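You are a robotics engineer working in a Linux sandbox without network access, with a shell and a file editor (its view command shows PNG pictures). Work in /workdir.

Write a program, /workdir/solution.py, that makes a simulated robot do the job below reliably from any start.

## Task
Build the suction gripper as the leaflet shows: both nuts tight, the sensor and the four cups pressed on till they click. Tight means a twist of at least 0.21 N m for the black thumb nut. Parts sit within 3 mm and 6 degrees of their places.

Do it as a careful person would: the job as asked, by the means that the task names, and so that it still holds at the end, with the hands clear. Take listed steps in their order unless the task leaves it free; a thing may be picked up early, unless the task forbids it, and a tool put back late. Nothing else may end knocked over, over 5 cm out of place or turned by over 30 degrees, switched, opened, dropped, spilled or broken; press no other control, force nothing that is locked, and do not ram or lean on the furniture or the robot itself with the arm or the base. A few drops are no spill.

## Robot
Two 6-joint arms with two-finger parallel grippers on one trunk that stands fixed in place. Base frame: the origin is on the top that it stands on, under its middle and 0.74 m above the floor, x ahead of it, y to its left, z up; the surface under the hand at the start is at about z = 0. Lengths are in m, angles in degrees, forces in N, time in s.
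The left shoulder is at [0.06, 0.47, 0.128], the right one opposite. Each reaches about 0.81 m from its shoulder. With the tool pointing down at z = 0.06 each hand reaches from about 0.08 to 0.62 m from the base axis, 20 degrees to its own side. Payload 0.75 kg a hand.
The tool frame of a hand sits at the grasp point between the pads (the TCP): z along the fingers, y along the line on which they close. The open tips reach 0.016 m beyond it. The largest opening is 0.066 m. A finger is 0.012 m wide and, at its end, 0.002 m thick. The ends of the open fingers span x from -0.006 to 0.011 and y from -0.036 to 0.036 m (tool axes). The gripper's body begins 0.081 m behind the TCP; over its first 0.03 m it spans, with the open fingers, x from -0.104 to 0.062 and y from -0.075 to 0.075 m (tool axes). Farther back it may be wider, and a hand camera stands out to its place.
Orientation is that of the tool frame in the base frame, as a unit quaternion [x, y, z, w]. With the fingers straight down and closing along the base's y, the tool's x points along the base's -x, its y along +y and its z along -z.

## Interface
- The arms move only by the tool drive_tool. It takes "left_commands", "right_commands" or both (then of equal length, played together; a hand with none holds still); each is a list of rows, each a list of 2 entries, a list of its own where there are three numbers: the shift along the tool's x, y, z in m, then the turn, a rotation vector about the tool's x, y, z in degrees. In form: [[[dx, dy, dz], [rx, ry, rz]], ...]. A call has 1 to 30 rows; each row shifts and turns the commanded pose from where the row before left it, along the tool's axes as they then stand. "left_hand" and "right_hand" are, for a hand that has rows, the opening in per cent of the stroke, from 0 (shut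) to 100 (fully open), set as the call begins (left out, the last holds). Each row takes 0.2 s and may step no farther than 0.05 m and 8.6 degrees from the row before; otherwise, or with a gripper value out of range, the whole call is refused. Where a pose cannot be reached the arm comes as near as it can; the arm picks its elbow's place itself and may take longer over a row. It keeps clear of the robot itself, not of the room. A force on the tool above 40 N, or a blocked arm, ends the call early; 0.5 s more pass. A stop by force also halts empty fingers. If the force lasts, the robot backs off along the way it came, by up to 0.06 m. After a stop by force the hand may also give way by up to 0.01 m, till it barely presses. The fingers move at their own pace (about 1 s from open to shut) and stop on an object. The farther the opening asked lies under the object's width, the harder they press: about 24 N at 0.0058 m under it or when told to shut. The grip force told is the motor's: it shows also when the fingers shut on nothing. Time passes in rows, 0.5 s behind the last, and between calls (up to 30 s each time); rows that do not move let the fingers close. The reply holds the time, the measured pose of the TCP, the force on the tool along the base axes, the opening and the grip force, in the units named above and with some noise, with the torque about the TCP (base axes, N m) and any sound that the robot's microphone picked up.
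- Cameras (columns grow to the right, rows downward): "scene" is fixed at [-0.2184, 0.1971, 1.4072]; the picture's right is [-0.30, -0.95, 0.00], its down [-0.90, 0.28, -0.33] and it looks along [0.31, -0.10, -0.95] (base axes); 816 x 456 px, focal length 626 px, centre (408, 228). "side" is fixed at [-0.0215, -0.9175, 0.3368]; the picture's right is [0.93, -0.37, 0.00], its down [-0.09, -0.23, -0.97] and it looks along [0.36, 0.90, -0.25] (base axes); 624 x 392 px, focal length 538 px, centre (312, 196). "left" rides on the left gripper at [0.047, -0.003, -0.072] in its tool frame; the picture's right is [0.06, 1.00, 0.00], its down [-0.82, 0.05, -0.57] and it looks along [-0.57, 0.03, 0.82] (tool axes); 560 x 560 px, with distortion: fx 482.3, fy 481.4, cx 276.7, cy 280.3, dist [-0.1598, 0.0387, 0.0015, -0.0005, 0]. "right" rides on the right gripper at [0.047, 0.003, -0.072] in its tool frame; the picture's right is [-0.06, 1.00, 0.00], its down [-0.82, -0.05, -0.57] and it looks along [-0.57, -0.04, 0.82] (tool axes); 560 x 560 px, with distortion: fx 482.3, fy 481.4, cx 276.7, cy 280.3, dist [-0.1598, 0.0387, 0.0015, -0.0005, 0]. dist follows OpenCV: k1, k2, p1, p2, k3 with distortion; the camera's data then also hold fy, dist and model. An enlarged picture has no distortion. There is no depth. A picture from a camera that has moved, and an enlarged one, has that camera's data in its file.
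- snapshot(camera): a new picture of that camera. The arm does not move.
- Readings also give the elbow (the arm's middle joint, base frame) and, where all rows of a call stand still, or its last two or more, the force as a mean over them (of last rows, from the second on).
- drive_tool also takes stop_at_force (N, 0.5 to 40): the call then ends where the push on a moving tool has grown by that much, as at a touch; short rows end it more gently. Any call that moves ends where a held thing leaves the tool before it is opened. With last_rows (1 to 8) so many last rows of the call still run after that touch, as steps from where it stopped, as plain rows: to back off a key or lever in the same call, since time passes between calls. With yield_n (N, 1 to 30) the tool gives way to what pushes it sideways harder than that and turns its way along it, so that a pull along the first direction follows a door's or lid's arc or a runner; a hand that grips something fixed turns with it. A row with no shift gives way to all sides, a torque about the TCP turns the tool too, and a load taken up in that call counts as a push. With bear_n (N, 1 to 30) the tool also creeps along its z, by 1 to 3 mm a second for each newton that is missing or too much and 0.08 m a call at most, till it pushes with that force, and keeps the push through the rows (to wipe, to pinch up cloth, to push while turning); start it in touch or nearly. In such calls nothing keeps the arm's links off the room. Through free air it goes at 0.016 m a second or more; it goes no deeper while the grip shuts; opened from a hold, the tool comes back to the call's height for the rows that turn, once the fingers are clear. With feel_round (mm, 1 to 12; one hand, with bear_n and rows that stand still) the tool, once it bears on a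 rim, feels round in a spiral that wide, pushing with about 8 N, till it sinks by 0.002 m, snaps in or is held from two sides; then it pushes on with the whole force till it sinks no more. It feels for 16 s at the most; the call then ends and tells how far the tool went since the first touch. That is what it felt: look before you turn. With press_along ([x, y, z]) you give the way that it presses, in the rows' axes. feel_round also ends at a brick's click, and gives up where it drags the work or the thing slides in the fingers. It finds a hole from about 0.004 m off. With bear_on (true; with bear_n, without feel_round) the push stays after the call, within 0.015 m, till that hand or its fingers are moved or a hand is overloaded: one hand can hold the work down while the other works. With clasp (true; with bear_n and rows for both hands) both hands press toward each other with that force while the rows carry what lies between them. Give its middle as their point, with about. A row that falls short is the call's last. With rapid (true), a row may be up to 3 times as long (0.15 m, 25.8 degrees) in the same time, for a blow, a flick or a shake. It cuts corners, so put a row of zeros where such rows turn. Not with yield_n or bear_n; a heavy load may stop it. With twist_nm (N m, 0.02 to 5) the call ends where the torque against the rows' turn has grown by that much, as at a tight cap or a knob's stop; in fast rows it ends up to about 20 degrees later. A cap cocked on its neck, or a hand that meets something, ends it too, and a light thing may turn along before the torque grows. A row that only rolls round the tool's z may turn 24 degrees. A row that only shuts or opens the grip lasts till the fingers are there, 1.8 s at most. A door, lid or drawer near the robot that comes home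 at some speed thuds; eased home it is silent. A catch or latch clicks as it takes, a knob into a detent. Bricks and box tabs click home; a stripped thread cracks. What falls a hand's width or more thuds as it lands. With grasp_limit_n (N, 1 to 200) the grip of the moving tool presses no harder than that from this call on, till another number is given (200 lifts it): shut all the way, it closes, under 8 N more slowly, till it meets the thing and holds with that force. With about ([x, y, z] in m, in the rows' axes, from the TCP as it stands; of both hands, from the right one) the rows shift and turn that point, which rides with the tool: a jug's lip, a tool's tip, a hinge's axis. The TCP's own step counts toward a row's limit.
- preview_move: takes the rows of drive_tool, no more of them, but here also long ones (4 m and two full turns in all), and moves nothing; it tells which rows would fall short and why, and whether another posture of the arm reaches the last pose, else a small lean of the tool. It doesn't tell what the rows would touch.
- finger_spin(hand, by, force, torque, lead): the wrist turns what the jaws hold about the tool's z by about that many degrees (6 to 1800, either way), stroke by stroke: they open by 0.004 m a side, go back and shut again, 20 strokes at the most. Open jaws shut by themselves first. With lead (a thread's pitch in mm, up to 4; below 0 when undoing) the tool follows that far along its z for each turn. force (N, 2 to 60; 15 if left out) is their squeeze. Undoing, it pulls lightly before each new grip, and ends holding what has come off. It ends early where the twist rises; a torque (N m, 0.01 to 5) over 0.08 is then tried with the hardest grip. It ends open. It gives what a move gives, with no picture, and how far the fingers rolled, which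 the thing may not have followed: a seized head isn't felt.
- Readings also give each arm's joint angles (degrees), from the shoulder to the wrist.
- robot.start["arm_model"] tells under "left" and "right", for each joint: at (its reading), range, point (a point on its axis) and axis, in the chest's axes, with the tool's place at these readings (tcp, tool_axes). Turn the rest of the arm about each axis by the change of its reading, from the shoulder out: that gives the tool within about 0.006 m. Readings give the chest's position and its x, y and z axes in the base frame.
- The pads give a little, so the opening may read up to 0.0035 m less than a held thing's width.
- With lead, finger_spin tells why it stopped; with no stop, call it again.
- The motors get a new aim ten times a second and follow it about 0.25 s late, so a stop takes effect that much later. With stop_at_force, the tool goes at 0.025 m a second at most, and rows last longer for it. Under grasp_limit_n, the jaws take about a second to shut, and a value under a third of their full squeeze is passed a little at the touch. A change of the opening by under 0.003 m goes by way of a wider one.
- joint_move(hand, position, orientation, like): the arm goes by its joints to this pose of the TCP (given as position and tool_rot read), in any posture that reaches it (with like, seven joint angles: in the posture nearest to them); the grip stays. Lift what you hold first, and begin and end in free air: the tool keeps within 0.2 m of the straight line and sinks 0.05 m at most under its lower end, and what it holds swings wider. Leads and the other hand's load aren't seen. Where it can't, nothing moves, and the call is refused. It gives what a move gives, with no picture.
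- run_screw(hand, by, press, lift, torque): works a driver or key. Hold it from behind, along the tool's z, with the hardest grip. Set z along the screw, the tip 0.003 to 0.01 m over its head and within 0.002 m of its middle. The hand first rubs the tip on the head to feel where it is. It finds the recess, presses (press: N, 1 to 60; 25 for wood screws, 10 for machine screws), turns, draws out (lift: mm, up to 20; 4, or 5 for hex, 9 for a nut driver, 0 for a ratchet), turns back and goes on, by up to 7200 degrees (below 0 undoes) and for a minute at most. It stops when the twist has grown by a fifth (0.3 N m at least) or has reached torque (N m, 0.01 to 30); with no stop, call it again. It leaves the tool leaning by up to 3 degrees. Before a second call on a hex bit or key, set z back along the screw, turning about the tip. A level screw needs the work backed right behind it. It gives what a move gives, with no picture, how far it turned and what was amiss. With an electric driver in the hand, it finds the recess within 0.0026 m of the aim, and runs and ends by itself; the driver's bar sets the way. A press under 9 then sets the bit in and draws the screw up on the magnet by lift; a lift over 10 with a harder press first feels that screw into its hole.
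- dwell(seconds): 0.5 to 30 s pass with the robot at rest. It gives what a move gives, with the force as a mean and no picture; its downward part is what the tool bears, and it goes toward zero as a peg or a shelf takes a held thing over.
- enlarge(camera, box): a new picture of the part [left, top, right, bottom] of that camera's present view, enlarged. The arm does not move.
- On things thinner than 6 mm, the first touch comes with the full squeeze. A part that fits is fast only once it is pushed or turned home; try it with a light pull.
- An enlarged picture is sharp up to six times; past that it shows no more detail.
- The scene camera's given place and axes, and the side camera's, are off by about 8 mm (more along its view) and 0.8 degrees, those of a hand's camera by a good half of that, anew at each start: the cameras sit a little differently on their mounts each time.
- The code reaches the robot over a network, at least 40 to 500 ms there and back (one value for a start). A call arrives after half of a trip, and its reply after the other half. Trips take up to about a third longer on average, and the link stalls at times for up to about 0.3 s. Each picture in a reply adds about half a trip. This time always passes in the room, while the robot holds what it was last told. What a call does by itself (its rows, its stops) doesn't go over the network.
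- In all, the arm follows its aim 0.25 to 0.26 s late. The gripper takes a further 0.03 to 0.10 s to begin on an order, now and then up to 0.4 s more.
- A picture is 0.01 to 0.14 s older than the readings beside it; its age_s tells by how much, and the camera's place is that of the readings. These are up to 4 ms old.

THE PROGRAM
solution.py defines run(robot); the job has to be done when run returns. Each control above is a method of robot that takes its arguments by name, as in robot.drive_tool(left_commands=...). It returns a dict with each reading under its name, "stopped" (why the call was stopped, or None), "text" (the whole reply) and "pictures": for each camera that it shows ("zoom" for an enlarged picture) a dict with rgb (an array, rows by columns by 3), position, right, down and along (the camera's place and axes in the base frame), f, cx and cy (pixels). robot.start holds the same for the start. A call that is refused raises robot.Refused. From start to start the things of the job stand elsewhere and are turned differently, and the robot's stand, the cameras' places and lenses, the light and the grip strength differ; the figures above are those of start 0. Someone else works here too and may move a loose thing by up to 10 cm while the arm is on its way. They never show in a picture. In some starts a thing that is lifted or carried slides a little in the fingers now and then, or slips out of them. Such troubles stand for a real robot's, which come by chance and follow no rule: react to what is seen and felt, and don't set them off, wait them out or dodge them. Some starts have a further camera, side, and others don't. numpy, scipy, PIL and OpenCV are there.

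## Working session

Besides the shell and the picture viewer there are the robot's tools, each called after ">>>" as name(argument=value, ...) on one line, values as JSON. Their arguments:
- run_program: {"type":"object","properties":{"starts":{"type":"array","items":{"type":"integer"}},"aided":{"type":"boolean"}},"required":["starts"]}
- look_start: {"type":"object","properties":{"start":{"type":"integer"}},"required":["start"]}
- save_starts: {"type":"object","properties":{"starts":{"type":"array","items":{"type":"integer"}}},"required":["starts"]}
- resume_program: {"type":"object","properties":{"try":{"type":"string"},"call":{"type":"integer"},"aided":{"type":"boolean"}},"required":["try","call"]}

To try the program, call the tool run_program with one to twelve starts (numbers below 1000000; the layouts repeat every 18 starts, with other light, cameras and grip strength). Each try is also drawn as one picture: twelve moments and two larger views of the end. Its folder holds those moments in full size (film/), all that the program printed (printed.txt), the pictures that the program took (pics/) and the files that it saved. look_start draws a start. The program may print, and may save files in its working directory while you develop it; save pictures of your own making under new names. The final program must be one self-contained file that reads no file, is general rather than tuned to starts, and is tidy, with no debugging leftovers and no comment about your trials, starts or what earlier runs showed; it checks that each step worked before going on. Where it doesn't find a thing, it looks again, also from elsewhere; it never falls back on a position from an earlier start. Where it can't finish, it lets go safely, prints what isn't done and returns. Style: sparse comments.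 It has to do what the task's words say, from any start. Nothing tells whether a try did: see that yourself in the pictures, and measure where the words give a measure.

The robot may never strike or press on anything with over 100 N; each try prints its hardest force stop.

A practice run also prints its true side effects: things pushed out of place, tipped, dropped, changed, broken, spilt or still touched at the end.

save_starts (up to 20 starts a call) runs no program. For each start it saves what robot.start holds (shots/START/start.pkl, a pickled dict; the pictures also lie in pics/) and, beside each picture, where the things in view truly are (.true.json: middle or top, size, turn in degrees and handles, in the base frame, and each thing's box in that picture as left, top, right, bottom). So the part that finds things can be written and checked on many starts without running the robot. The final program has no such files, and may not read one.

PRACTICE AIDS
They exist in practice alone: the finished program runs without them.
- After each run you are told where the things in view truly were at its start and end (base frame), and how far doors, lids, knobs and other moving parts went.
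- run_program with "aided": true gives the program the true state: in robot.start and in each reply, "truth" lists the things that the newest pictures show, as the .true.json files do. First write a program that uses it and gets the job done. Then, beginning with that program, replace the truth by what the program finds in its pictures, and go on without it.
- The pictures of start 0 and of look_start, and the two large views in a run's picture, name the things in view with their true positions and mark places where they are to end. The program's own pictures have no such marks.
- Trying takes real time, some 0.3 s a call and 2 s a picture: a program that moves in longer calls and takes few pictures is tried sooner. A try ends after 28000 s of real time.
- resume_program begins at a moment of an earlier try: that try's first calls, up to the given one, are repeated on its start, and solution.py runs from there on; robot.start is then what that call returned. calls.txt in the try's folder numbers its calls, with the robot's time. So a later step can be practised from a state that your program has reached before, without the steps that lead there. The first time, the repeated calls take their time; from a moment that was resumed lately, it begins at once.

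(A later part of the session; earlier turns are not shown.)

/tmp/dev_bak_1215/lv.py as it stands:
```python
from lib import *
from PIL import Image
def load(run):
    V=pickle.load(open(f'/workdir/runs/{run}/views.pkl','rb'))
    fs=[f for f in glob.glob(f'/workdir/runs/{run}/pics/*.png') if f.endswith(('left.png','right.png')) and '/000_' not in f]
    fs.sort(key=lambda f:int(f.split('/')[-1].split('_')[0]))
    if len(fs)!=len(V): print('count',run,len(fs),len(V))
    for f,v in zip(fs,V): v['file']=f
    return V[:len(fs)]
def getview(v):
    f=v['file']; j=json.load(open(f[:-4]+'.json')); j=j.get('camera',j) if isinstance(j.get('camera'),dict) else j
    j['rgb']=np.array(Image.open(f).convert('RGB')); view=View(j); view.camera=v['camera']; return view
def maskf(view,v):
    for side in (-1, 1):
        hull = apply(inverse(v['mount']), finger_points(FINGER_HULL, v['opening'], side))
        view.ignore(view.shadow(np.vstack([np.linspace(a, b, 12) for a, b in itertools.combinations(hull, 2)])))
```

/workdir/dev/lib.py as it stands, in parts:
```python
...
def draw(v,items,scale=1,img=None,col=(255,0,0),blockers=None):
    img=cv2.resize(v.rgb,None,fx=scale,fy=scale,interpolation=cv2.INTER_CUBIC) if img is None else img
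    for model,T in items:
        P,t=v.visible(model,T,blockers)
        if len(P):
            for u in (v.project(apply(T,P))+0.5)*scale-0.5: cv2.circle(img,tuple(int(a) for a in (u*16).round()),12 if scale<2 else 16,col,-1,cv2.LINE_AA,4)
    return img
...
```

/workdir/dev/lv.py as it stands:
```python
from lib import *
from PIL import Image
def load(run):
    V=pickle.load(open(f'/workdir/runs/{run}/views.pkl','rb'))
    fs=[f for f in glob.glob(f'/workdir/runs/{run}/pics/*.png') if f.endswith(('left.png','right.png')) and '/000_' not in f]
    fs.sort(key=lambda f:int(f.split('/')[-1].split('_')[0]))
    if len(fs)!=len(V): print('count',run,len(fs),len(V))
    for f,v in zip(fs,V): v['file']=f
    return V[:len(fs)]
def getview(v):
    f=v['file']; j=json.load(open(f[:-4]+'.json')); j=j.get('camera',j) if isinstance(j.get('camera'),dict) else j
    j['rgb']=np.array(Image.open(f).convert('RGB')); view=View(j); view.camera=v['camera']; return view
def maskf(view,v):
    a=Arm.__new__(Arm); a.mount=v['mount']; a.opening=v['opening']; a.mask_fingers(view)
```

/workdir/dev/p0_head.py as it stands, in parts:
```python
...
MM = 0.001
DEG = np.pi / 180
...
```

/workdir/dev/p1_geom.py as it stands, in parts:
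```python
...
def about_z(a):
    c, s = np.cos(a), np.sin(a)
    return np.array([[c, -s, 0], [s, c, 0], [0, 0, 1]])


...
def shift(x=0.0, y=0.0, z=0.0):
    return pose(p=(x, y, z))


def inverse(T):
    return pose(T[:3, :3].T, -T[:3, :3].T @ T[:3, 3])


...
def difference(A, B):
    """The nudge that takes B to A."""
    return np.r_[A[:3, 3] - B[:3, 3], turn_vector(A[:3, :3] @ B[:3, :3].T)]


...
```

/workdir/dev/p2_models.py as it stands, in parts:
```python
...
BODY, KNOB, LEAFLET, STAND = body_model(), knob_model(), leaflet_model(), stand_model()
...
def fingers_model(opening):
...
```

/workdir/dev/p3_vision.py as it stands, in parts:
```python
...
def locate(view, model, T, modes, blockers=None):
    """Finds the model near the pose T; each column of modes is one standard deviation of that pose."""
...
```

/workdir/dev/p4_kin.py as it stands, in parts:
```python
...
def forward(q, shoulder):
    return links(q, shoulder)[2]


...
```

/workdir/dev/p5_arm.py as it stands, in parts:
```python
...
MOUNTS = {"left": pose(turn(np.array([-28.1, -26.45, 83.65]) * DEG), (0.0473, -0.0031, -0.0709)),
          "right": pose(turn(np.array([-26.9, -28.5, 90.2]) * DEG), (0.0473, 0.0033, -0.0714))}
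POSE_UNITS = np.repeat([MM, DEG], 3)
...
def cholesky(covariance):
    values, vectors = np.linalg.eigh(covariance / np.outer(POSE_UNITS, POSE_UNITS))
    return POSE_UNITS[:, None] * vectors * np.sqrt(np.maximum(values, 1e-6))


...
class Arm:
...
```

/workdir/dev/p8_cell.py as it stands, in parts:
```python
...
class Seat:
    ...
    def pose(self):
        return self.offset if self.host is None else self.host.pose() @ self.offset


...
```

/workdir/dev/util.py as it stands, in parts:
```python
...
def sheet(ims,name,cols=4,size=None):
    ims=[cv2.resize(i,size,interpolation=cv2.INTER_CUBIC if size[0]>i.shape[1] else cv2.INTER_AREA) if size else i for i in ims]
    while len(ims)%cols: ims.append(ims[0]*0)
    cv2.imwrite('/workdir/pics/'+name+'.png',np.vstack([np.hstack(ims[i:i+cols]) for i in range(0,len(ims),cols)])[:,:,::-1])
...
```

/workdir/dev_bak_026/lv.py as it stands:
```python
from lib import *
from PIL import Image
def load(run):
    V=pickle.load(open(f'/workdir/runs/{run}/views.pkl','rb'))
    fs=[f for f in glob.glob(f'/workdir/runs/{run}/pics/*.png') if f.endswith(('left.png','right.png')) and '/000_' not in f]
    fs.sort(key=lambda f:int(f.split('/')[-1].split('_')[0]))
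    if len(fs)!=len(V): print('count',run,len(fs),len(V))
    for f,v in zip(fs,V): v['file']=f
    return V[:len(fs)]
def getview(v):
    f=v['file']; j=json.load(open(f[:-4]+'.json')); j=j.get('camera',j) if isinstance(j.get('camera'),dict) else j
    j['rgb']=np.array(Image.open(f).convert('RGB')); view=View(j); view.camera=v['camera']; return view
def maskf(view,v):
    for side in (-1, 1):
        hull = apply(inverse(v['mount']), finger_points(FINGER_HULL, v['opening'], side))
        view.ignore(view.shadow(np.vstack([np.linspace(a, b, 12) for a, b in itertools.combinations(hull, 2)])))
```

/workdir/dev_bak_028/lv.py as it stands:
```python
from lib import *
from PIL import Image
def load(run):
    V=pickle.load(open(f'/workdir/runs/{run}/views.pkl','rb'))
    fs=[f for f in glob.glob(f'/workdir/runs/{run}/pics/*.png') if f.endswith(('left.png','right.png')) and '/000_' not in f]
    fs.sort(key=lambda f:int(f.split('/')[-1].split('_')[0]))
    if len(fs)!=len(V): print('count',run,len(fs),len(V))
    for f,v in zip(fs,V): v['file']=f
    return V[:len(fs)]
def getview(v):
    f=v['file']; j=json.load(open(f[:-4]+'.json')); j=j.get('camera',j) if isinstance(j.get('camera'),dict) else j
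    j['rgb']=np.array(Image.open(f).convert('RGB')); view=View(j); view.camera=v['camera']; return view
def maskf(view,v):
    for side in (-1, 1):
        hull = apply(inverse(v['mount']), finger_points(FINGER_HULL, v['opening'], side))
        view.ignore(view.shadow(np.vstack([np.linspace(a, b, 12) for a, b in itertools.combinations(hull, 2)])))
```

```bash
cd /workdir/dev; cat p1_geom.py p4_kin.py; cat p6_plan.py
```

```text
# ---------------------------------------------------------------- geometry

def unit(v):
    return v / np.maximum(np.linalg.norm(v, axis=-1, keepdims=True), 1e-12)


def turn(vector):
    return cv2.Rodrigues(np.asarray(vector, float))[0]


def turn_vector(R):
    return Rotation.from_matrix(R).as_rotvec()


def about_y(a):
    c, s = np.cos(a), np.sin(a)
    return np.array([[c, 0, s], [0, 1, 0], [-s, 0, c]])


def about_z(a):
    c, s = np.cos(a), np.sin(a)
    return np.array([[c, -s, 0], [s, c, 0], [0, 0, 1]])


def tool_frame(azimuth, tilt=0.0):
    """Fingers down, the camera's side away from the azimuth; a tilt swings the fingers toward it."""
    return about_z(azimuth) @ about_y(np.pi - tilt)


def pose(R=None, p=(0, 0, 0)):
    T = np.eye(4)
    if R is not None:
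        T[:3, :3] = R
    T[:3, 3] = p
    return T


def shift(x=0.0, y=0.0, z=0.0):
    return pose(p=(x, y, z))


def inverse(T):
    return pose(T[:3, :3].T, -T[:3, :3].T @ T[:3, 3])


def apply(T, points):
    return np.asarray(points) @ T[:3, :3].T + T[:3, 3]


def nudge(T, x, about=None):
    """T shifted by x[:3] and turned by x[3:] about a point, all in the outer frame."""
    about = T[:3, 3] if about is None else about
    R = turn(x[3:6])
    return pose(R, about - R @ about + x[:3]) @ T


def difference(A, B):
    """The nudge that takes B to A."""
    return np.r_[A[:3, 3] - B[:3, 3], turn_vector(A[:3, :3] @ B[:3, :3].T)]


def heading(angle):
    return np.array([np.cos(angle), np.sin(angle), 0.0])


def bearing(v):
    return np.arctan2(v[1], v[0])


def lean(T):
    return np.arccos(np.clip(T[2, 2], -1, 1))


class Solids:
    """Convex solids, each the intersection of half-spaces n.p <= d."""

    def __init__(self, planes=()):
        self.planes = list(planes)

    def moved(self, T):
        return Solids(plane @ inverse(T) for plane in self.planes)

    def __add__(self, other):
        return Solids(self.planes + other.planes)

    def table(self):
        sizes = [len(p) for p in self.planes]
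        return np.vstack(self.planes), np.cumsum([0] + sizes[:-1])

    def distance(self, points):
        """A lower bound of each point's distance; below zero inside."""
        if not self.planes:
            return np.full(len(points), np.inf)
        planes, starts = self.table()
        return np.maximum.reduceat(planes[:, :3] @ points.T + planes[:, 3:], starts).min(0)

    def hide(self, eye, points, slack=0.25 * MM):
        if not self.planes or not len(points):
            return np.zeros(len(points), bool)
        planes, starts = self.table()
        height = (planes[:, :3] @ eye + planes[:, 3] + slack)[:, None].astype(np.float32)
        rate = planes[:, :3].astype(np.float32) @ (points - eye).T.astype(np.float32)
        rate[rate == 0] = 1e-12
        t = -height / rate
        enter = np.maximum.reduceat(np.where(rate < 0, t, 0), starts)
        leave = np.minimum.reduceat(np.where(rate > 0, t, 1), starts)
        return (np.maximum(enter, 0) < np.minimum(leave, 1)).any(0)


def circle(count):
    return np.array([heading(a) for a in np.arange(count) * 2 * np.pi / count])


def steps(a, b, length):
    return np.linspace(a, b, int(np.ceil(np.linalg.norm(b - a) / length)) + 1)


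def box_skin(lo, hi, grain):
    grid = np.array(list(itertools.product(*(steps(a, b, grain) for a, b in zip(lo, hi)))))
    return grid[(grid[:, :2] == lo[:2]).any(1) | (grid == hi).any(1)]


def box_planes(lo, hi):
    return np.vstack([np.c_[np.eye(3), -np.array(hi)], np.c_[-np.eye(3), np.array(lo)]])


def hull_planes(points):
    """The faces of the points' hull, and planes that touch its edges and corners."""
    normals = unit(np.array([n for n in itertools.product((-1, 0, 1), repeat=3) if any(n)]))
    normals = np.unique(np.vstack([normals, spatial.ConvexHull(points).equations[:, :3]]).round(7), axis=0)
    return np.c_[normals, -(normals @ points.T).max(1)]


def corners(lo, hi):
    return np.array(list(itertools.product(*zip(lo, hi))), float)


def cone_planes(x, y, r0, z0, r1, z1, sides=16):
    a = np.arange(sides) * 2 * np.pi / sides
    slope = (r1 - r0) / (z1 - z0)
    n = np.c_[np.cos(a), np.sin(a), np.full(sides, -slope)]
    d = (r0 - slope * z0) - max(r0, r1) * (1 - np.cos(np.pi / sides)) + n[:, 0] * x + n[:, 1] * y
    walls = np.c_[n, -d] / np.hypot(1, slope)
    return np.vstack([walls, [0, 0, 1, -z1], [0, 0, -1, z0]])


class Model:
    """The edges, solids and skin points of a rigid thing; its measures are given in mm."""

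    def __init__(self, spacing=2.0, grain=4.0):
        self.spacing, self.grain = spacing, grain
        self.points = self.tangents = self.skin = np.zeros((0, 3))
        self.flanks = []
        self.solids = Solids()

    def add(self, points, tangents):
        self.points = np.vstack([self.points, points * MM])
        self.tangents = np.vstack([self.tangents, np.broadcast_to(tangents, points.shape)])

    def cover(self, points):
        self.skin = np.vstack([self.skin, points * MM])

    def line(self, a, b):
        a, b = np.array(a, float), np.array(b, float)
        n = max(1, round(np.linalg.norm(b - a) / self.spacing))
        self.add(a + np.outer((np.arange(n) + 0.5) / n, b - a), unit(b - a))

    def ring(self, r, z, x=0, y=0):
        out = circle(max(10, round(2 * np.pi * r / self.spacing)))
        self.add(r * out + (x, y, z), np.cross(Z, out))

    def box(self, lo, hi, edges=True):
        self.solids.planes.append(box_planes(np.array(lo) * MM, np.array(hi) * MM))
        self.cover(box_skin(lo, hi, self.grain))
        for a, b in itertools.combinations(corners(lo, hi), 2):
            if edges and np.sum(a != b) == 1:
                self.line(a, b)

    def lathe(self, profile, x=0, y=0, rings=None, sides=16):
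        """A turned solid through the (radius, height) points of the profile."""
        for (r0, z0), (r1, z1) in zip(profile, profile[1:]):
            if z1 > z0:
                flank = np.array([x, y, r0, z0, r1, z1]) * MM
                self.flanks.append(flank)
                self.solids.planes.append(cone_planes(*flank, sides))
        for a, b in zip(profile, profile[1:] + [(0, profile[-1][1])]):
            for r, z in steps(np.array(a), np.array(b), self.grain)[:-1]:
                self.cover(r * circle(4 * int(np.pi * r / self.grain / 2 + 1)) + (x, y, z))
        for i in range(len(profile)) if rings is None else rings:
            self.ring(*profile[i], x, y)

    def join(self, other, T, edges=True):
        """Takes in another model that stands upright at T."""
        self.solids += other.solids.moved(T)
        self.skin = np.vstack([self.skin, apply(T, other.skin)])
        if edges:
            self.points = np.vstack([self.points, apply(T, other.points)])
            self.tangents = np.vstack([self.tangents, other.tangents @ T[:3, :3].T])
            for flank in other.flanks:
                x, y, z = apply(T, (*flank[:2], 0))
                self.flanks.append(np.r_[x, y, flank[2:] + (0, z, 0, z)])
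        return self

    def outline(self, eye):
        """Edge points and their tangents as seen from eye, hidden ones included."""
        points, tangents = [self.points], [self.tangents]
        for x, y, r0, z0, r1, z1 in self.flanks:
            away = eye[:2] - (x, y)
            cosine = (r0 + (r1 - r0) * (eye[2] - z0) / (z1 - z0)) / max(np.hypot(*away), 1e-9)
            if abs(cosine) < 1:
                n = max(1, round((z1 - z0) / MM / self.spacing))
                for side in (-1, 1):
                    out = heading(bearing(away) + side * np.arccos(cosine))
                    a, b = r0 * out + (x, y, z0), r1 * out + (x, y, z1)
                    points.append(a + np.outer((np.arange(n) + 0.5) / n, b - a))
                    tangents.append(np.tile(unit(b - a), (n, 1)))
        return np.vstack(points), np.vstack(tangents)


# ---------------------------------------------------------------- kinematics

UPPER_ARM, FOREARM, HAND = 0.30585, 0.3, 0.1997
ELBOW_SET = np.arctan2(0.05955, 0.3)
JOINT_LOW = np.array([-170, -75, 24, -150, 14, -168]) * DEG
JOINT_HIGH = np.array([170, 68, 160, 150, 122, 168]) * DEG


def links(q, shoulder):
    """Poses of the upper arm, the forearm and the tool."""
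    upper = about_z(q[0]) @ about_y(q[1])
    fore = upper @ about_y(q[2])
    elbow = shoulder + UPPER_ARM * upper @ (np.sin(ELBOW_SET), 0, np.cos(ELBOW_SET))
    tool = fore @ about_z(q[3]) @ about_y(q[4]) @ about_z(q[5])
    return pose(upper, shoulder), pose(fore, elbow), pose(tool, elbow + FOREARM * fore[:, 2] + HAND * tool[:, 2])


def forward(q, shoulder):
    return links(q, shoulder)[2]


def backward(T, shoulder):
    """Joint angles for a tool pose, elbow up and wrist bent down; nan where it is out of reach."""
    wrist = T[:3, 3] - HAND * T[:3, 2] - shoulder
    span = np.linalg.norm(wrist)
    cosine = (span ** 2 - UPPER_ARM ** 2 - FOREARM ** 2) / (2 * UPPER_ARM * FOREARM)
    if abs(cosine) > 1:
        return np.full(6, np.nan)
    bend = np.arccos(cosine)
    lean = np.arctan2(np.hypot(*wrist[:2]), wrist[2]) - np.arctan2(FOREARM * np.sin(bend), UPPER_ARM + FOREARM * cosine)
    R = (about_z(bearing(wrist)) @ about_y(lean + bend)).T @ T[:3, :3]
    return np.array([bearing(wrist), lean - ELBOW_SET, bend + ELBOW_SET, bearing(R[:, 2]),
                     np.arccos(np.clip(R[2, 2], -1, 1)), np.arctan2(R[2, 1], -R[2, 0])])


def jacobian(q, shoulder):
    upper, fore, tool = links(q, shoulder)
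    wrist = tool[:3, 3] - HAND * tool[:3, 2]
    axes = np.array([Z, upper[:3, 1], upper[:3, 1], fore[:3, 2], fore[:3, :3] @ about_z(q[3])[:, 1], tool[:3, 2]])
    pivots = np.array([shoulder, shoulder, fore[:3, 3], wrist, wrist, wrist])
    return np.vstack([np.cross(axes, tool[:3, 3] - pivots).T, axes.T])


def in_range(q):
    return bool(np.all((q > JOINT_LOW) & (q < JOINT_HIGH)))


# ---------------------------------------------------------------- room to move

FINGER_PLANES = hull_planes(FINGER_HULL * MM).astype(np.float32)
BULK_CORNERS = np.vstack([corners(*box) for box in BULK])
LINK_RADII = np.array([50, 45, 45, 55, 45, 40, 40, 40]) * MM
SIDE_LIMITS = (-0.70, 0.578)
SIGHT = about_y(-22 * DEG) @ Z
Reach = collections.namedtuple("Reach", "cost arm grip spin tool opening way")


def link_balls(q, shoulder):
    upper, fore, _ = links(q, shoulder)
    return np.vstack([apply(upper, [(0, 0, 0.14), (0, 0, 0.21), (0, 0, 0.275)]),
                      apply(fore, np.outer([0, 0.08, 0.16, 0.23, 0.3], Z))])


def strain(arm, q):
    """How awkward a posture is: near a joint's limit or the arm's foot, rolled far, or like one that has failed."""
    limits = np.exp(-np.minimum(q - JOINT_LOW, JOINT_HIGH - q) / (9 * DEG)).sum()
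    x, y, z = apply(forward(q, arm.shoulder * Z), -40 * MM * Z)
    foot = np.exp((0.18 - np.linalg.norm([x, y, max(z - 0.03, 0)])) / 0.015)
    failed = sum(np.exp(-np.sum(np.square((q - other) / (28 * DEG)))) for other in arm.shunned)
    return 3 * limits + (q[3] / (70 * DEG)) ** 2 + 2 * foot + 1.5 * failed


class Room:
    """What one arm has to keep clear of, and the postures and paths that do."""

    def __init__(self, arm, points, solids, front):
        self.arm, self.solids, self.front = arm, solids, front
        self.points = points.astype(np.float32)
        self.tree = spatial.cKDTree(points)

    def gaps(self, q, opening):
        """The room left round the fingers, under them, round the gripper's bulk, and round the links."""
        tool = self.arm.tool(q)
        local = (self.points - tool[:3, 3].astype(np.float32)) @ tool[:3, :3].astype(np.float32)
        local[:, 1] = np.abs(local[:, 1])
        local = local[(local[:, 2] < 0.05) & (local[:, 1] < 0.11) & (np.abs(local[:, 0] + 0.025) < 0.12)]
        near = local[(np.abs(local[:, 0]) < 0.055) & (local[:, 2] > -0.1)] - np.float32(Y * opening / 2)
        fingers = (FINGER_PLANES[:, :3] @ near.T + FINGER_PLANES[:, 3:]).max(0).min(initial=0.03)
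        balls = link_balls(q, self.arm.shoulder)
        local = np.vstack([local, apply(inverse(tool), balls[:3])]).T
        outside = np.maximum(np.maximum(BULK[:, 0, :, None] - local, local - BULK[:, 1, :, None]), 0)
        distances = np.sqrt(np.square(outside).sum(1).min(0))
        distances[-3:] -= LINK_RADII[:3]
        tips = apply(tool, np.vstack([finger_points(FINGER_HULL, opening, side) for side in (-1, 1)]))
        hull = np.vstack([apply(tool, BULK_CORNERS), balls])
        radii = np.r_[np.zeros(len(BULK_CORNERS)), LINK_RADII]
        walls = (np.c_[self.front - hull[:, 0], SIDE_LIMITS[1] - hull[:, 1], hull[:, 1] - SIDE_LIMITS[0]].min(1) - radii).min()
        return np.array([fingers, tips[:, 2].min() + 2.5 * MM, min(distances.min(), hull[:, 2].min()) - 5 * MM,
                         min((self.tree.query(balls)[0] - LINK_RADII).min() - 10 * MM, 3 * walls)])

    def gap_round(self, model, T):
        return self.tree.query(apply(T, model.skin[::2]), distance_upper_bound=0.04)[0].min(initial=0.04)

    def slack(self, q, opening):
        gap = self.gaps(q, opening).min()
        if self.arm.held:
            model, T = self.arm.held.kind.model, self.arm.tool(q) @ self.arm.held.T
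            gap = min(gap, self.gap_round(model, T), apply(T, model.skin)[:, 2].min())
        return gap

    def passable(self, path, opening, margin=18 * MM, taper=0.12):
        """Whether a path keeps the margin, which may taper off toward ends that lie close to something."""
        fine = [path[0]]
        for a, b in zip(path, path[1:]):
            fine += list(np.linspace(a, b, self.arm.paces(a, b, 14 * MM, 5 * DEG) + 1)[1:])
        spots = np.array([forward(q, self.arm.shoulder)[:3, 3] for q in fine])
        run = np.r_[0, np.cumsum(np.linalg.norm(np.diff(spots, axis=0), axis=1))]
        first, last = (self.slack(q, opening) - 2 * MM for q in (path[0], path[-1]))
        needed = np.minimum(margin, np.minimum(first + taper * run, last + taper * (run[-1] - run)))
        order = np.random.default_rng(0).permutation(len(fine))
        return all(self.slack(fine[i], opening) > needed[i] for i in order)

    def raised(self, q, height):
        """The posture with the tool at least that high, drawn in or pushed out as far as it must be."""
        T = self.arm.tool(q)
        if T[2, 3] >= height:
            return q
        out = unit((T[:3, 3] - self.arm.shoulder) * (1, 1, 0))
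        for back in (0, 0.03, -0.03, 0.06, 0.1):
            higher = self.arm.joints(shift(*(Z * (height - T[2, 3]) - back * out)) @ T)
            if in_range(higher):
                return higher
        return q

    def route(self, goal, opening):
        start = self.arm.q
        rng = np.random.default_rng(0)
        for a, b in ((0.13, 0.13), (0.17, 0.17), (0.22, 0.22), (0.28, 0.28), (0.34, 0.34), (0, 0.22), (0.22, 0)):
            via = [self.raised(start, a), self.raised(goal, b)]
            if self.passable([start, *via, goal], opening):
                return [*via, goal]
        for margin, taper in np.repeat([(18 * MM, 0.12), (10 * MM, 0.12), (10 * MM, 0.02)], 120, axis=0):
            first, last = (self.raised(q, rng.uniform(0.05, 0.3)) for q in (start, goal))
            middle = first + (last - first) * rng.uniform(-0.2, 1.2, 6) + rng.normal(size=6) * 12 * DEG
            if in_range(middle) and self.slack(middle, opening) > margin:
                if self.passable([start, first, middle, last, goal], opening, margin, taper):
                    return [first, middle, last, goal]
        raise Trouble("no free way for the %s arm" % self.arm.name)

    def viewpoint(self, point, distance, azimuth=None, tilt=8 * DEG):
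        """The cost and posture of the best clear view of a point, or None."""
        azimuth = bearing(point - self.arm.shoulder) if azimuth is None else azimuth
        choices = []
        for swing, tip, scale in itertools.product(np.arange(-180, 180, 20) * DEG, np.array([-30, -15, 0, 15, 30]) * DEG,
                                                   (0.8, 1, 1.25)):
            R = tool_frame(azimuth + swing, tilt + tip)
            eye = point - scale * distance * R @ SIGHT
            T = pose(R, eye - R @ self.arm.mount[:3, 3])
            q = backward(T, self.arm.shoulder)
            if in_range(q):
                choices.append((strain(self.arm, q) + 0.5 * swing ** 2 + 6 * tip ** 2 + 4 * abs(scale - 1), T, eye))
        around = point + np.vstack([0.02 * circle(6), np.zeros(3)])
        around = around[self.solids.distance(around) > 3 * MM]
        for cost, T, eye in sorted(choices, key=lambda choice: choice[0]):
            q = self.arm.joints(T)
            if in_range(q) and self.slack(q, WIDEST) > 20 * MM and not self.solids.hide(eye, around).any():
                return cost, q
        return None

    def reach(self, kind, T, grip, focus=None):
        """The easiest way to close this grip on a part at T and draw it away, or None.

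        With a focus, which the camera should face, it is the way to set the part on a seat at T.
        """
        choices, seated = [], focus is not None
        for spin in kind.spins:
            tool = T @ spin @ inverse(grip.G)
            if tool[2, 2] < -0.3 and abs(tool[2, 1]) < 0.2:
                q = backward(tool, self.arm.shoulder)
                if in_range(q):
                    away = max(0, 0.2 - tool[:2, :3] @ SIGHT @ unit(focus[:2] - T[:2, 3])) if seated else 0
                    blind = max(1.5 * away, 13 * (away - 0.4))
                    choices.append((strain(self.arm, q) + 10 * tool[2, 1] ** 2 + blind, spin, tool))
        best = None
        for cost, spin, tool in sorted(choices, key=lambda choice: choice[0]):
            if best and cost > best.cost - 0.1:
                break
            q = self.arm.joints(tool)
            for spare in (16 * MM, 10 * MM) if in_range(q) else ():
                gaps = self.gaps(q, grip.width + spare)
                if gaps.min() < (-1 * MM if seated else 0):
                    continue
                total = cost + (2 * np.exp(-gaps / (3 * MM)) * (0.3 if seated else 1, 0.3, 1, 1)).sum() + 0.3 * (spare < 12 * MM)
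                if best and total > best.cost:
                    continue
                way = self.way_out(kind, T, tool, grip.width + spare, gaps.min(), seated)
                if way is not None:
                    best = Reach(total + 1 - way[2], self.arm, grip, spin, tool, grip.width + spare, way)
        return best

    def way_out(self, kind, T, tool, opening, gap, seated):
        """A straight stretch along which the hand and the part are free."""
        lengths = np.array([10, 22, 40]) * MM + (kind.travel - 15 * MM) * seated * np.array([0, 0.5, 1]) + 10 * MM * seated * Z
        ways = [Z] if seated else [Z, -tool[:3, 2], unit(unit(-tool[:3, 2] * (1, 1, 0)) + 0.05 * Z)]
        touch = 0 if seated else min(self.gap_round(kind.model, T), 4 * MM) - 0.7 * MM
        for way in ways:
            for length in lengths:
                lift = shift(*way * length)
                q = self.arm.joints(lift @ tool)
                if not in_range(q) or self.gaps(q, opening).min() < min(gap, 3 * MM) - 1 * MM:
                    break
                if not seated and self.gap_round(kind.model, lift @ T) < touch:
                    break
            else:
                return way
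        return None
```

```bash
cd /workdir/dev; cat lib.py; cat > t26.py <<'EOF'
from lv import *
np.set_printoptions(suppress=True,linewidth=200,precision=1)
run=sys.argv[1]
V=load(run)
for v in V:
    view=getview(v); maskf(view,v)
    tr=[t for t in v['truth'] if 'body' in t['name']]
    if not tr: continue
    B=pose(about_z(tr[0]['yaw']*DEG),(*tr[0]['centre'][:2],0))
    sh=np.array([0.06,0.47*(1 if v['arm']=='left' else -1),0.128])
    tool=forward(v['q'],sh)
    cam=tool@v['mount']
    best=None
    for flip in (0,):
        T=inverse(cam)@B
        lever=np.eye(6); lever[:3,3:]=np.cross(np.eye(3),T[:3,3]).T
        modes=lever@np.diag(np.array([10,10,10,3,3,3])*POSE_UNITS)
        m=locate(view,BODY,T,modes)
        if best is None or m.support>best.support: best=m
    true=B@inverse(best.T)@inverse(v['mount'])
    print(v['clock'],v['arm'],'q',v['q']/DEG,'sup %.2f'%best.support,'tool err',difference(true,tool)/POSE_UNITS,'mount',difference(v['mount'],MOUNTS[v['arm']])/POSE_UNITS)
EOF
python3 t26.py 030_start83
```

```text
import os
os.environ['OMP_NUM_THREADS']='1'; os.environ['OPENBLAS_NUM_THREADS']='1'
import glob,pickle,time,sys,json
for _f in sorted(glob.glob('/workdir/dev/p[0-9]_*.py')): exec(compile(open(_f).read(),_f,'exec'))
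cv2.setNumThreads(1)
from util import sheet,crop,plot
np.set_printoptions(suppress=True,linewidth=200,precision=2)
def draw(v,items,scale=1,img=None,col=(255,0,0),blockers=None):
    img=cv2.resize(v.rgb,None,fx=scale,fy=scale,interpolation=cv2.INTER_CUBIC) if img is None else img
    for model,T in items:
        P,t=v.visible(model,T,blockers)
        if len(P):
            for u in (v.project(apply(T,P))+0.5)*scale-0.5: cv2.circle(img,tuple(int(a) for a in (u*16).round()),12 if scale<2 else 16,col,-1,cv2.LINE_AA,4)
    return img
U6=np.repeat([MM,DEG],3)
X=np.eye(3)[0]
def wrap(angle, period=2 * np.pi): return (angle + period / 2) % period - period / 2
14.8 left q [-63.5  19.3  64.1  -0.2  96.5   0.2] sup 0.58 tool err [ 7.2 -4.9 -8.6  2.3 -0.9  1.3] mount [0. 0. 0. 0. 0. 0.]
19.6 left q [-80.1   7.6  91.7  23.4  70.  -67.2] sup 0.50 tool err [ 25.  -12.  -12.2   1.3  -0.8   1.2] mount [  5.4   6.6 -12.7  -0.   -0.1  -0.2]
25.8 left q [-61.6  21.8  62.7  -0.   95.2  52.3] sup 0.63 tool err [ -8.1  -5.1 -22.1   2.1  -1.2   1. ] mount [  5.4   6.6 -12.7  -0.   -0.1  -0.2]
30.8 left q [-69.6   6.1  89.4   7.2  71.5 -27.3] sup 0.52 tool err [ 14.4 -15.4 -18.3   1.9  -0.6   0.9] mount [  5.4   6.6 -12.7  -0.   -0.1  -0.2]
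35.1 left q [-53.3  -0.7 102.2 -16.9  59.1  41.5] sup 0.57 tool err [ -4.8 -18.5 -16.7   2.2  -0.    0.2] mount [  5.4   6.6 -12.7  -0.   -0.1  -0.2]
39.0 left q [-67.6   7.1  66.8   0.2  97.9  -0.5] sup 0.63 tool err [  4.9 -14.8 -19.9   2.2  -0.8   1.4] mount [  5.4   6.6 -12.7  -0.   -0.1  -0.2]
45.6 left q [-74.6  16.4  74.4  -0.1  73.9  -0.3] sup 0.59 tool err [  2.9 -17.  -19.4   1.9  -0.9   0.8] mount [  5.4   6.6 -12.7  -0.   -0.1  -0.2]
49.7 left q [-82.8   6.6  90.1  14.8  61.9 -40.6] sup 0.56 tool err [ 15.8 -19.6 -14.3   1.5  -0.6   1. ] mount [  5.4   6.6 -12.7  -0.   -0.1  -0.2]
53.9 left q [-66.5  14.4  74.  -10.6  77.6  37.3] sup 0.63 tool err [ -8.2 -14.  -19.2   2.3  -0.8   0.6] mount [  5.4   6.6 -12.7  -0.   -0.1  -0.2]
57.8 left q [-78.1  13.7  75.9   5.3  75.5 -26.3] sup 0.58 tool err [ 11.2 -17.3 -18.3   1.8  -0.8   1.1] mount [  5.4   6.6 -12.7  -0.   -0.1  -0.2]
61.7 left q [-63.7   6.4  90.7 -17.4  61.8  39.3] sup 0.64 tool err [ -8.1 -17.7 -16.5   2.3  -0.4   0.3] mount [  5.4   6.6 -12.7  -0.   -0.1  -0.2]
70.6 right q [ 66.8   7.   64.6  -0.  100.1  -0.3] sup 0.53 tool err [ 4.6  4.9 -1.5 -0.5 -0.3 -2.4] mount [0. 0. 0. 0. 0. 0.]
84.3 left q [-74.   13.7  74.9  -1.3  74.4  -0.9] sup 0.61 tool err [  3.1 -17.6 -19.    2.   -0.8   0.9] mount [  5.4   6.6 -12.7  -0.   -0.1  -0.1]
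88.3 left q [-82.5   6.5  90.2  14.3  61.7 -37.6] sup 0.56 tool err [ 14.7 -19.6 -14.7   1.5  -0.7   1. ] mount [  5.4   6.6 -12.7  -0.   -0.1  -0.1]
92.7 left q [-66.1  14.1  74.6 -11.   77.2  40.2] sup 0.63 tool err [ -8.5 -13.7 -19.1   2.3  -0.8   0.7] mount [  5.4   6.6 -12.7  -0.   -0.1  -0.1]
96.4 left q [-77.6  13.5  76.1   4.5  75.5 -23.2] sup 0.59 tool err [ 10.3 -17.4 -18.8   2.   -0.8   1.1] mount [  5.4   6.6 -12.7  -0.   -0.1  -0.1]
100.2 left q [-63.3   5.8  91.  -17.8  61.6  41.7] sup 0.65 tool err [ -8.6 -17.5 -16.6   2.3  -0.4   0.3] mount [  5.4   6.6 -12.7  -0.   -0.1  -0.1]
103.4 left q [-51.1 -15.2  90.5  -6.   96.1  30.2] sup 0.55 tool err [ -1.3 -14.  -17.6   2.8  -0.3   1.4] mount [  5.4   6.6 -12.7  -0.   -0.2  -0.2]
110.0 left q [-72.   14.3  73.8  -1.9  75.    2.5] sup 0.62 tool err [  2.4 -17.7 -19.3   2.1  -0.7   1. ] mount [  5.4   6.6 -12.7  -0.   -0.2  -0.2]
113.9 left q [-82.7   6.5  90.2  15.1  61.9 -40.6] sup 0.58 tool err [ 15.6 -19.5 -14.3   1.5  -0.6   1. ] mount [  5.4   6.6 -12.7  -0.   -0.2  -0.2]
118.0 left q [-66.4  14.3  74.3 -10.5  77.3  37.5] sup 0.64 tool err [ -7.8 -13.8 -19.5   2.4  -0.8   0.7] mount [  5.4   6.6 -12.7  -0.   -0.2  -0.2]
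121.8 left q [-78.   13.6  75.9   5.4  75.5 -26.5] sup 0.59 tool err [ 11.2 -17.3 -18.4   2.   -0.7   1.2] mount [  5.5   6.6 -12.7  -0.   -0.2  -0.1]
125.7 left q [-63.8   5.9  91.2 -17.2  61.1  39. ] sup 0.65 tool err [ -7.9 -17.8 -16.9   2.4  -0.4   0.3] mount [  5.5   6.6 -12.7  -0.   -0.2  -0.1]
134.2 right q [ 58.6 -16.1  90.6   0.1  97.2  -1.1] sup 0.51 tool err [ 5.7  3.8 -0.7 -0.4 -0.1 -2.3] mount [0. 0. 0. 0. 0. 0.]
147.7 left q [-75.4  13.4  75.6  -1.2  73.9  -1.1] sup 0.60 tool err [  2.6 -17.5 -18.9   2.1  -0.8   0.9] mount [  5.6   6.6 -12.6   0.   -0.2  -0.2]
151.8 left q [-82.9   6.9  89.8  15.   61.7 -40.1] sup 0.58 tool err [ 15.6 -19.4 -14.3   1.6  -0.5   1.1] mount [  5.6   6.6 -12.6   0.   -0.2  -0.2]
156.1 left q [-66.6  14.5  73.6 -10.2  77.9  36.7] sup 0.64 tool err [ -7.7 -13.9 -19.5   2.4  -0.8   0.7] mount [  5.6   6.6 -12.6   0.   -0.2  -0.2]
159.9 left q [-78.2  13.8  75.5   5.4  75.6 -26.6] sup 0.58 tool err [ 11.2 -17.3 -18.4   2.   -0.7   1.1] mount [  5.6   6.6 -12.6   0.   -0.3  -0.2]
163.8 left q [-64.1   6.2  90.6 -16.8  61.6  38.4] sup 0.65 tool err [ -7.7 -17.7 -16.7   2.4  -0.5   0.3] mount [  5.6   6.6 -12.6   0.   -0.3  -0.2]
166.7 left q [-66.7   6.   65.5  -1.3  98.5  -0.8] sup 0.62 tool err [  5.  -15.4 -19.4   2.4  -0.6   1.4] mount [  5.7   6.6 -12.5   0.   -0.3  -0.2]
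173.3 left q [-74.   12.2  77.2  -0.9  73.6  -1.3] sup 0.61 tool err [  3.6 -17.8 -18.7   2.2  -0.8   0.9] mount [  5.7   6.6 -12.5   0.   -0.3  -0.2]
177.2 left q [-83.    6.8  89.6  14.6  62.1 -40.1] sup 0.57 tool err [ 15.5 -19.6 -14.5   1.7  -0.5   1. ] mount [  5.7   6.6 -12.5   0.   -0.3  -0.2]
181.3 left q [-66.8  14.3  74.3 -10.2  77.2  36.8] sup 0.62 tool err [ -8.  -13.9 -19.3   2.4  -0.9   0.6] mount [  5.7   6.6 -12.5   0.   -0.3  -0.2]
184.9 left q [-78.4  13.5  76.3   5.5  75.2 -26.8] sup 0.58 tool err [ 11.7 -17.2 -18.    2.   -0.8   1. ] mount [  5.7   6.6 -12.5   0.   -0.3  -0.2]
188.6 left q [-64.    5.8  91.2 -17.   61.2  38.6] sup 0.64 tool err [ -7.8 -17.8 -16.6   2.4  -0.5   0.3] mount [  5.7   6.6 -12.5   0.   -0.3  -0.2]
197.2 right q [ 66.4   6.9  65.    0.3 100.   -0.7] sup 0.53 tool err [ 4.8  4.8 -1.5 -0.4 -0.2 -2.4] mount [0. 0. 0. 0. 0. 0.]
```

```bash
cd /workdir/dev; cat > t27.py <<'EOF'
from lv import *
np.set_printoptions(suppress=True,linewidth=200,precision=1)
run=sys.argv[1]
V=load(run)
ims=[]
for v in V[:6]:
    view=getview(v)
    a=Arm.__new__(Arm); a.mount=MOUNTS[v['arm']]; a.opening=v['opening']; a.mount_doubt=np.diag(np.square([5.5,5.5,5.5,.5,.5,.5]*POSE_UNITS))
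    T=inverse(a.mount); lever=np.eye(6); lever[:3,3:]=np.cross(np.eye(3),T[:3,3]).T
    m=locate(view,fingers_model(a.opening),T,lever@cholesky(a.mount_doubt))
    print(v['clock'],round(v['opening']/MM,1),'%.2f'%m.support,m.count,'%.1f'%(m.x@m.x),difference(inverse(m.T),MOUNTS[v['arm']])/POSE_UNITS)
    ims.append(draw(view,[(fingers_model(a.opening),m.T)]))
sheet(ims,'a',3)
EOF
python3 t27.py 030_start83; grep -n "def fingers_model" -A32 p2_models.py; grep -n "FINGER_HULL" -B1 -A6 p2_models.py | head -40
```

```text
14.8 66.0 0.49 48 7.9 [  5.4   6.6 -12.7  -0.   -0.1  -0.2]
19.6 35.0 0.47 47 0.9 [-2.9 -4.1  0.4 -0.  -0.   0. ]
25.8 66.0 0.54 48 5.5 [  1.7 -10.1  -7.8  -0.    0.    0.1]
30.8 35.0 0.48 48 2.8 [ 2.9  1.3 -8.5 -0.  -0.1 -0.1]
35.1 66.0 0.47 48 2.4 [-1.8 -6.6 -0.2 -0.2  0.   0.4]
39.0 66.0 0.46 48 0.8 [-3.3  0.7  3.1 -0.1 -0.1 -0.1]
179:def fingers_model(opening):
180-    m = Model(1.5)
181-    for side in (-1, 1):
182-        points = finger_points(FINGER_EDGES, opening, side) / MM
183-        for a, b in zip(points, points[1:]):
184-            m.line(a, b)
185-        m.solids.planes.append(hull_planes(finger_points(FINGER_HULL, opening, side)))
186-    return m
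187-
188-
189-HAND_SKIN = np.vstack([box_skin(*box, 20 * MM) for box in [*BULK, np.array([(-20, -58, -75), (20, 58, 17)]) * MM]])
168-FINGER_EDGES = np.array([(17.3, 21.2, -25), (9.75, 0.1, 17.2), (-0.5, -0.1, 16.55), (-19.35, 5.2, -35)])
169:FINGER_HULL = np.vstack([FINGER_EDGES, corners((0, 0, 16), (10, 2, 17)), corners((-25, 6, -75), (27, 26, -46))])
170-# The gripper's rail, camera, motor and wrist as boxes in the tool's frame.
171-BULK = np.array([[(-22, -75, -96), (24, 75, -74)], [(20, -12, -90), (60, 12, -72)],
172-                 [(-107, -25, -136), (-30, 25, -92)], [(-36, -32, -220), (28, 32, -85)]]) * MM
173-
174-
175-def finger_points(points, opening, side):
--
184-            m.line(a, b)
185:        m.solids.planes.append(hull_planes(finger_points(FINGER_HULL, opening, side)))
186-    return m
187-
188-
189-HAND_SKIN = np.vstack([box_skin(*box, 20 * MM) for box in [*BULK, np.array([(-20, -58, -75), (20, 58, 17)]) * MM]])
```

View /workdir/pics/a.png

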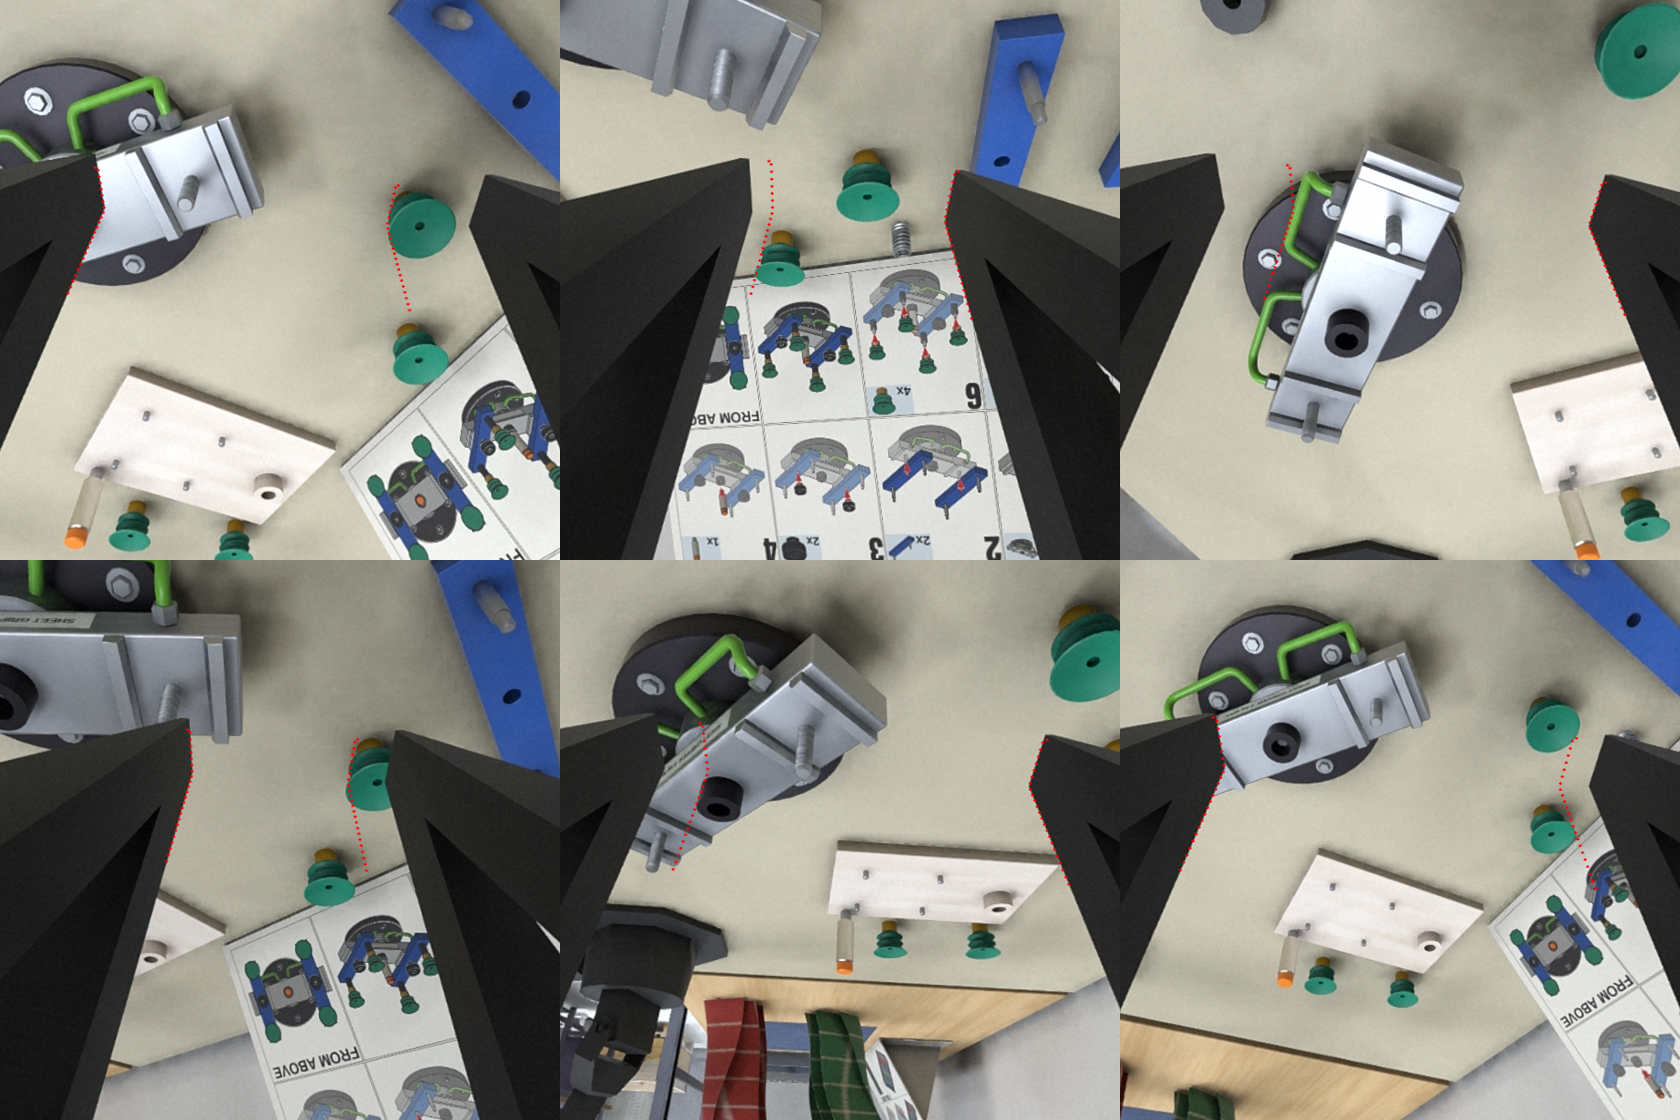

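```bash
cd /workdir/dev; cat > t28.py <<'EOF'
from lv import *
np.set_printoptions(suppress=True,linewidth=200,precision=1)
seen={}
for f in glob.glob('/workdir/runs/*/pics/000_left.png')+glob.glob('/workdir/shots/*/pics/000_left.png'):
    k=f.split('/')[3]; k=int(k.split('start')[-1].split('_')[0]) if 'start' in k else int(k)
    if 'resume' in f: continue
    seen.setdefault(k,f)
print(len(seen))
R=[]
for k,f in sorted(seen.items()):
  for arm in('left','right'):
    g=f.replace('left',arm)
    view=getview(dict(file=g,camera=np.eye(4)))
    T=inverse(MOUNTS[arm]); lever=np.eye(6); lever[:3,3:]=np.cross(np.eye(3),T[:3,3]).T
    modes=lever@cholesky(np.diag(np.square([5.5,5.5,5.5,.5,.5,.5]*POSE_UNITS)))
    t=time.time(); ms=[locate(view,fingers_model(0.066),shift(z=d*MM)@T,modes) for d in (0,-9,9,-18,18)]
    b=max(ms,key=lambda m:m.support)
    R.append((k,arm,[m.support for m in ms],difference(b.T,T)/POSE_UNITS))
    if ms[0].support<0.72: print(k,arm,[round(float(m.support),2) for m in ms],R[-1][3],round(time.time()-t,1))
pickle.dump(R,open('fing.pkl','wb'))
E=np.array([r[3] for r in R]); print(E.mean(0),E.std(0),np.abs(E).max(0)); S=np.array([r[2] for r in R]); print(np.sort(S.max(1))[:10].round(2).tolist(),np.median(S.max(1)))
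print(np.histogram(S.ravel(),np.arange(0,1.01,.05))[0])
EOF
time python3 t28.py
```

```text
82
0 left [0.45, 0.74, 0.45, 0.74, 0.46] [ -1.4   0.5 -10.1  -0.2  -0.1   0.1] 2.8
0 right [0.69, 0.69, 0.69, 0.53, 0.53] [ 2.8  0.2  1.8 -0.   0.1  0.2] 2.4
2 left [0.42, 0.75, 0.46, 0.75, 0.46] [ -4.5   2.5 -12.3  -0.1  -0.1   0.2] 2.6
2 right [0.72, 0.58, 0.72, 0.6, 0.47] [ 2.6 -0.8 11.2 -0.   0.1  0.2] 2.5
4 right [0.72, 0.72, 0.72, 0.6, 0.49] [-0.4  3.6  4.1 -0.1  0.  -0.1] 2.8
14 right [0.71, 0.71, 0.44, 0.71, 0.41] [-2.7  2.5 -6.  -0.1  0.1  0.4] 2.0
18 right [0.71, 0.71, 0.43, 0.51, 0.36] [ 4.7 -0.4 -3.  -0.1  0.2  0.4] 2.6
20 right [0.69, 0.71, 0.48, 0.71, 0.55] [ 1.7  2.8 -4.4 -0.   0.1  0.3] 2.3
27 left [0.69, 0.69, 0.69, 0.53, 0.44] [ 1.8  1.3  2.9 -0.1  0.   0.3] 2.5
40 left [0.45, 0.77, 0.45, 0.77, 0.41] [ -4.6   5.4 -12.6  -0.2  -0.    0.1] 2.0
40 right [0.69, 0.69, 0.69, 0.56, 0.39] [ 1.4  4.   0.9 -0.1 -0.  -0.1] 2.2
45 right [0.71, 0.71, 0.71, 0.56, 0.44] [ 4.7  3.3  6.  -0.   0.   0.1] 2.2
49 left [0.7, 0.7, 0.7, 0.53, 0.46] [-4.9  3.1  4.  -0.1 -0.1 -0.1] 2.1
54 right [0.69, 0.68, 0.41, 0.49, 0.4] [ 1.2 -2.2  0.9 -0.  -0.  -0.5] 2.6
57 left [0.7, 0.7, 0.7, 0.7, 0.42] [-1.6  2.  -0.8 -0.2  0.1  0.4] 1.9
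58 right [0.68, 0.68, 0.39, 0.68, 0.45] [ 2.8 -4.5 -5.5  0.   0.1 -0.1] 2.0
74 right [0.71, 0.71, 0.73, 0.55, 0.45] [ 1.6 -2.   2.1 -0.   0.1 -0.3] 2.0
77 right [0.64, 0.64, 0.64, 0.46, 0.42] [-4.4  5.3  4.  -0.2 -0.  -0.1] 2.1
83 left [0.45, 0.79, 0.41, 0.79, 0.45] [  2.1  -0.1 -12.3  -0.1  -0.   -0.3] 1.9
84 left [0.7, 0.55, 0.7, 0.57, 0.5] [-3.8 -1.1  8.1 -0.1 -0.1 -0.1] 1.9
[ 0.2  1.5  0.9 -0.1  0.   0. ] [2.8 2.9 5.5 0.1 0.1 0.2] [ 9.  10.8 12.6  0.2  0.2  0.7]
[0.64, 0.68, 0.69, 0.69, 0.69, 0.69, 0.7, 0.7, 0.7, 0.71] 0.7847783873105443
[  0   0   0   0   0   0   0  11  71 103  81  83  10  19  80 195 159   8   0   0]
real	6m22.385s
user	6m20.766s
sys	0m0.841s
```

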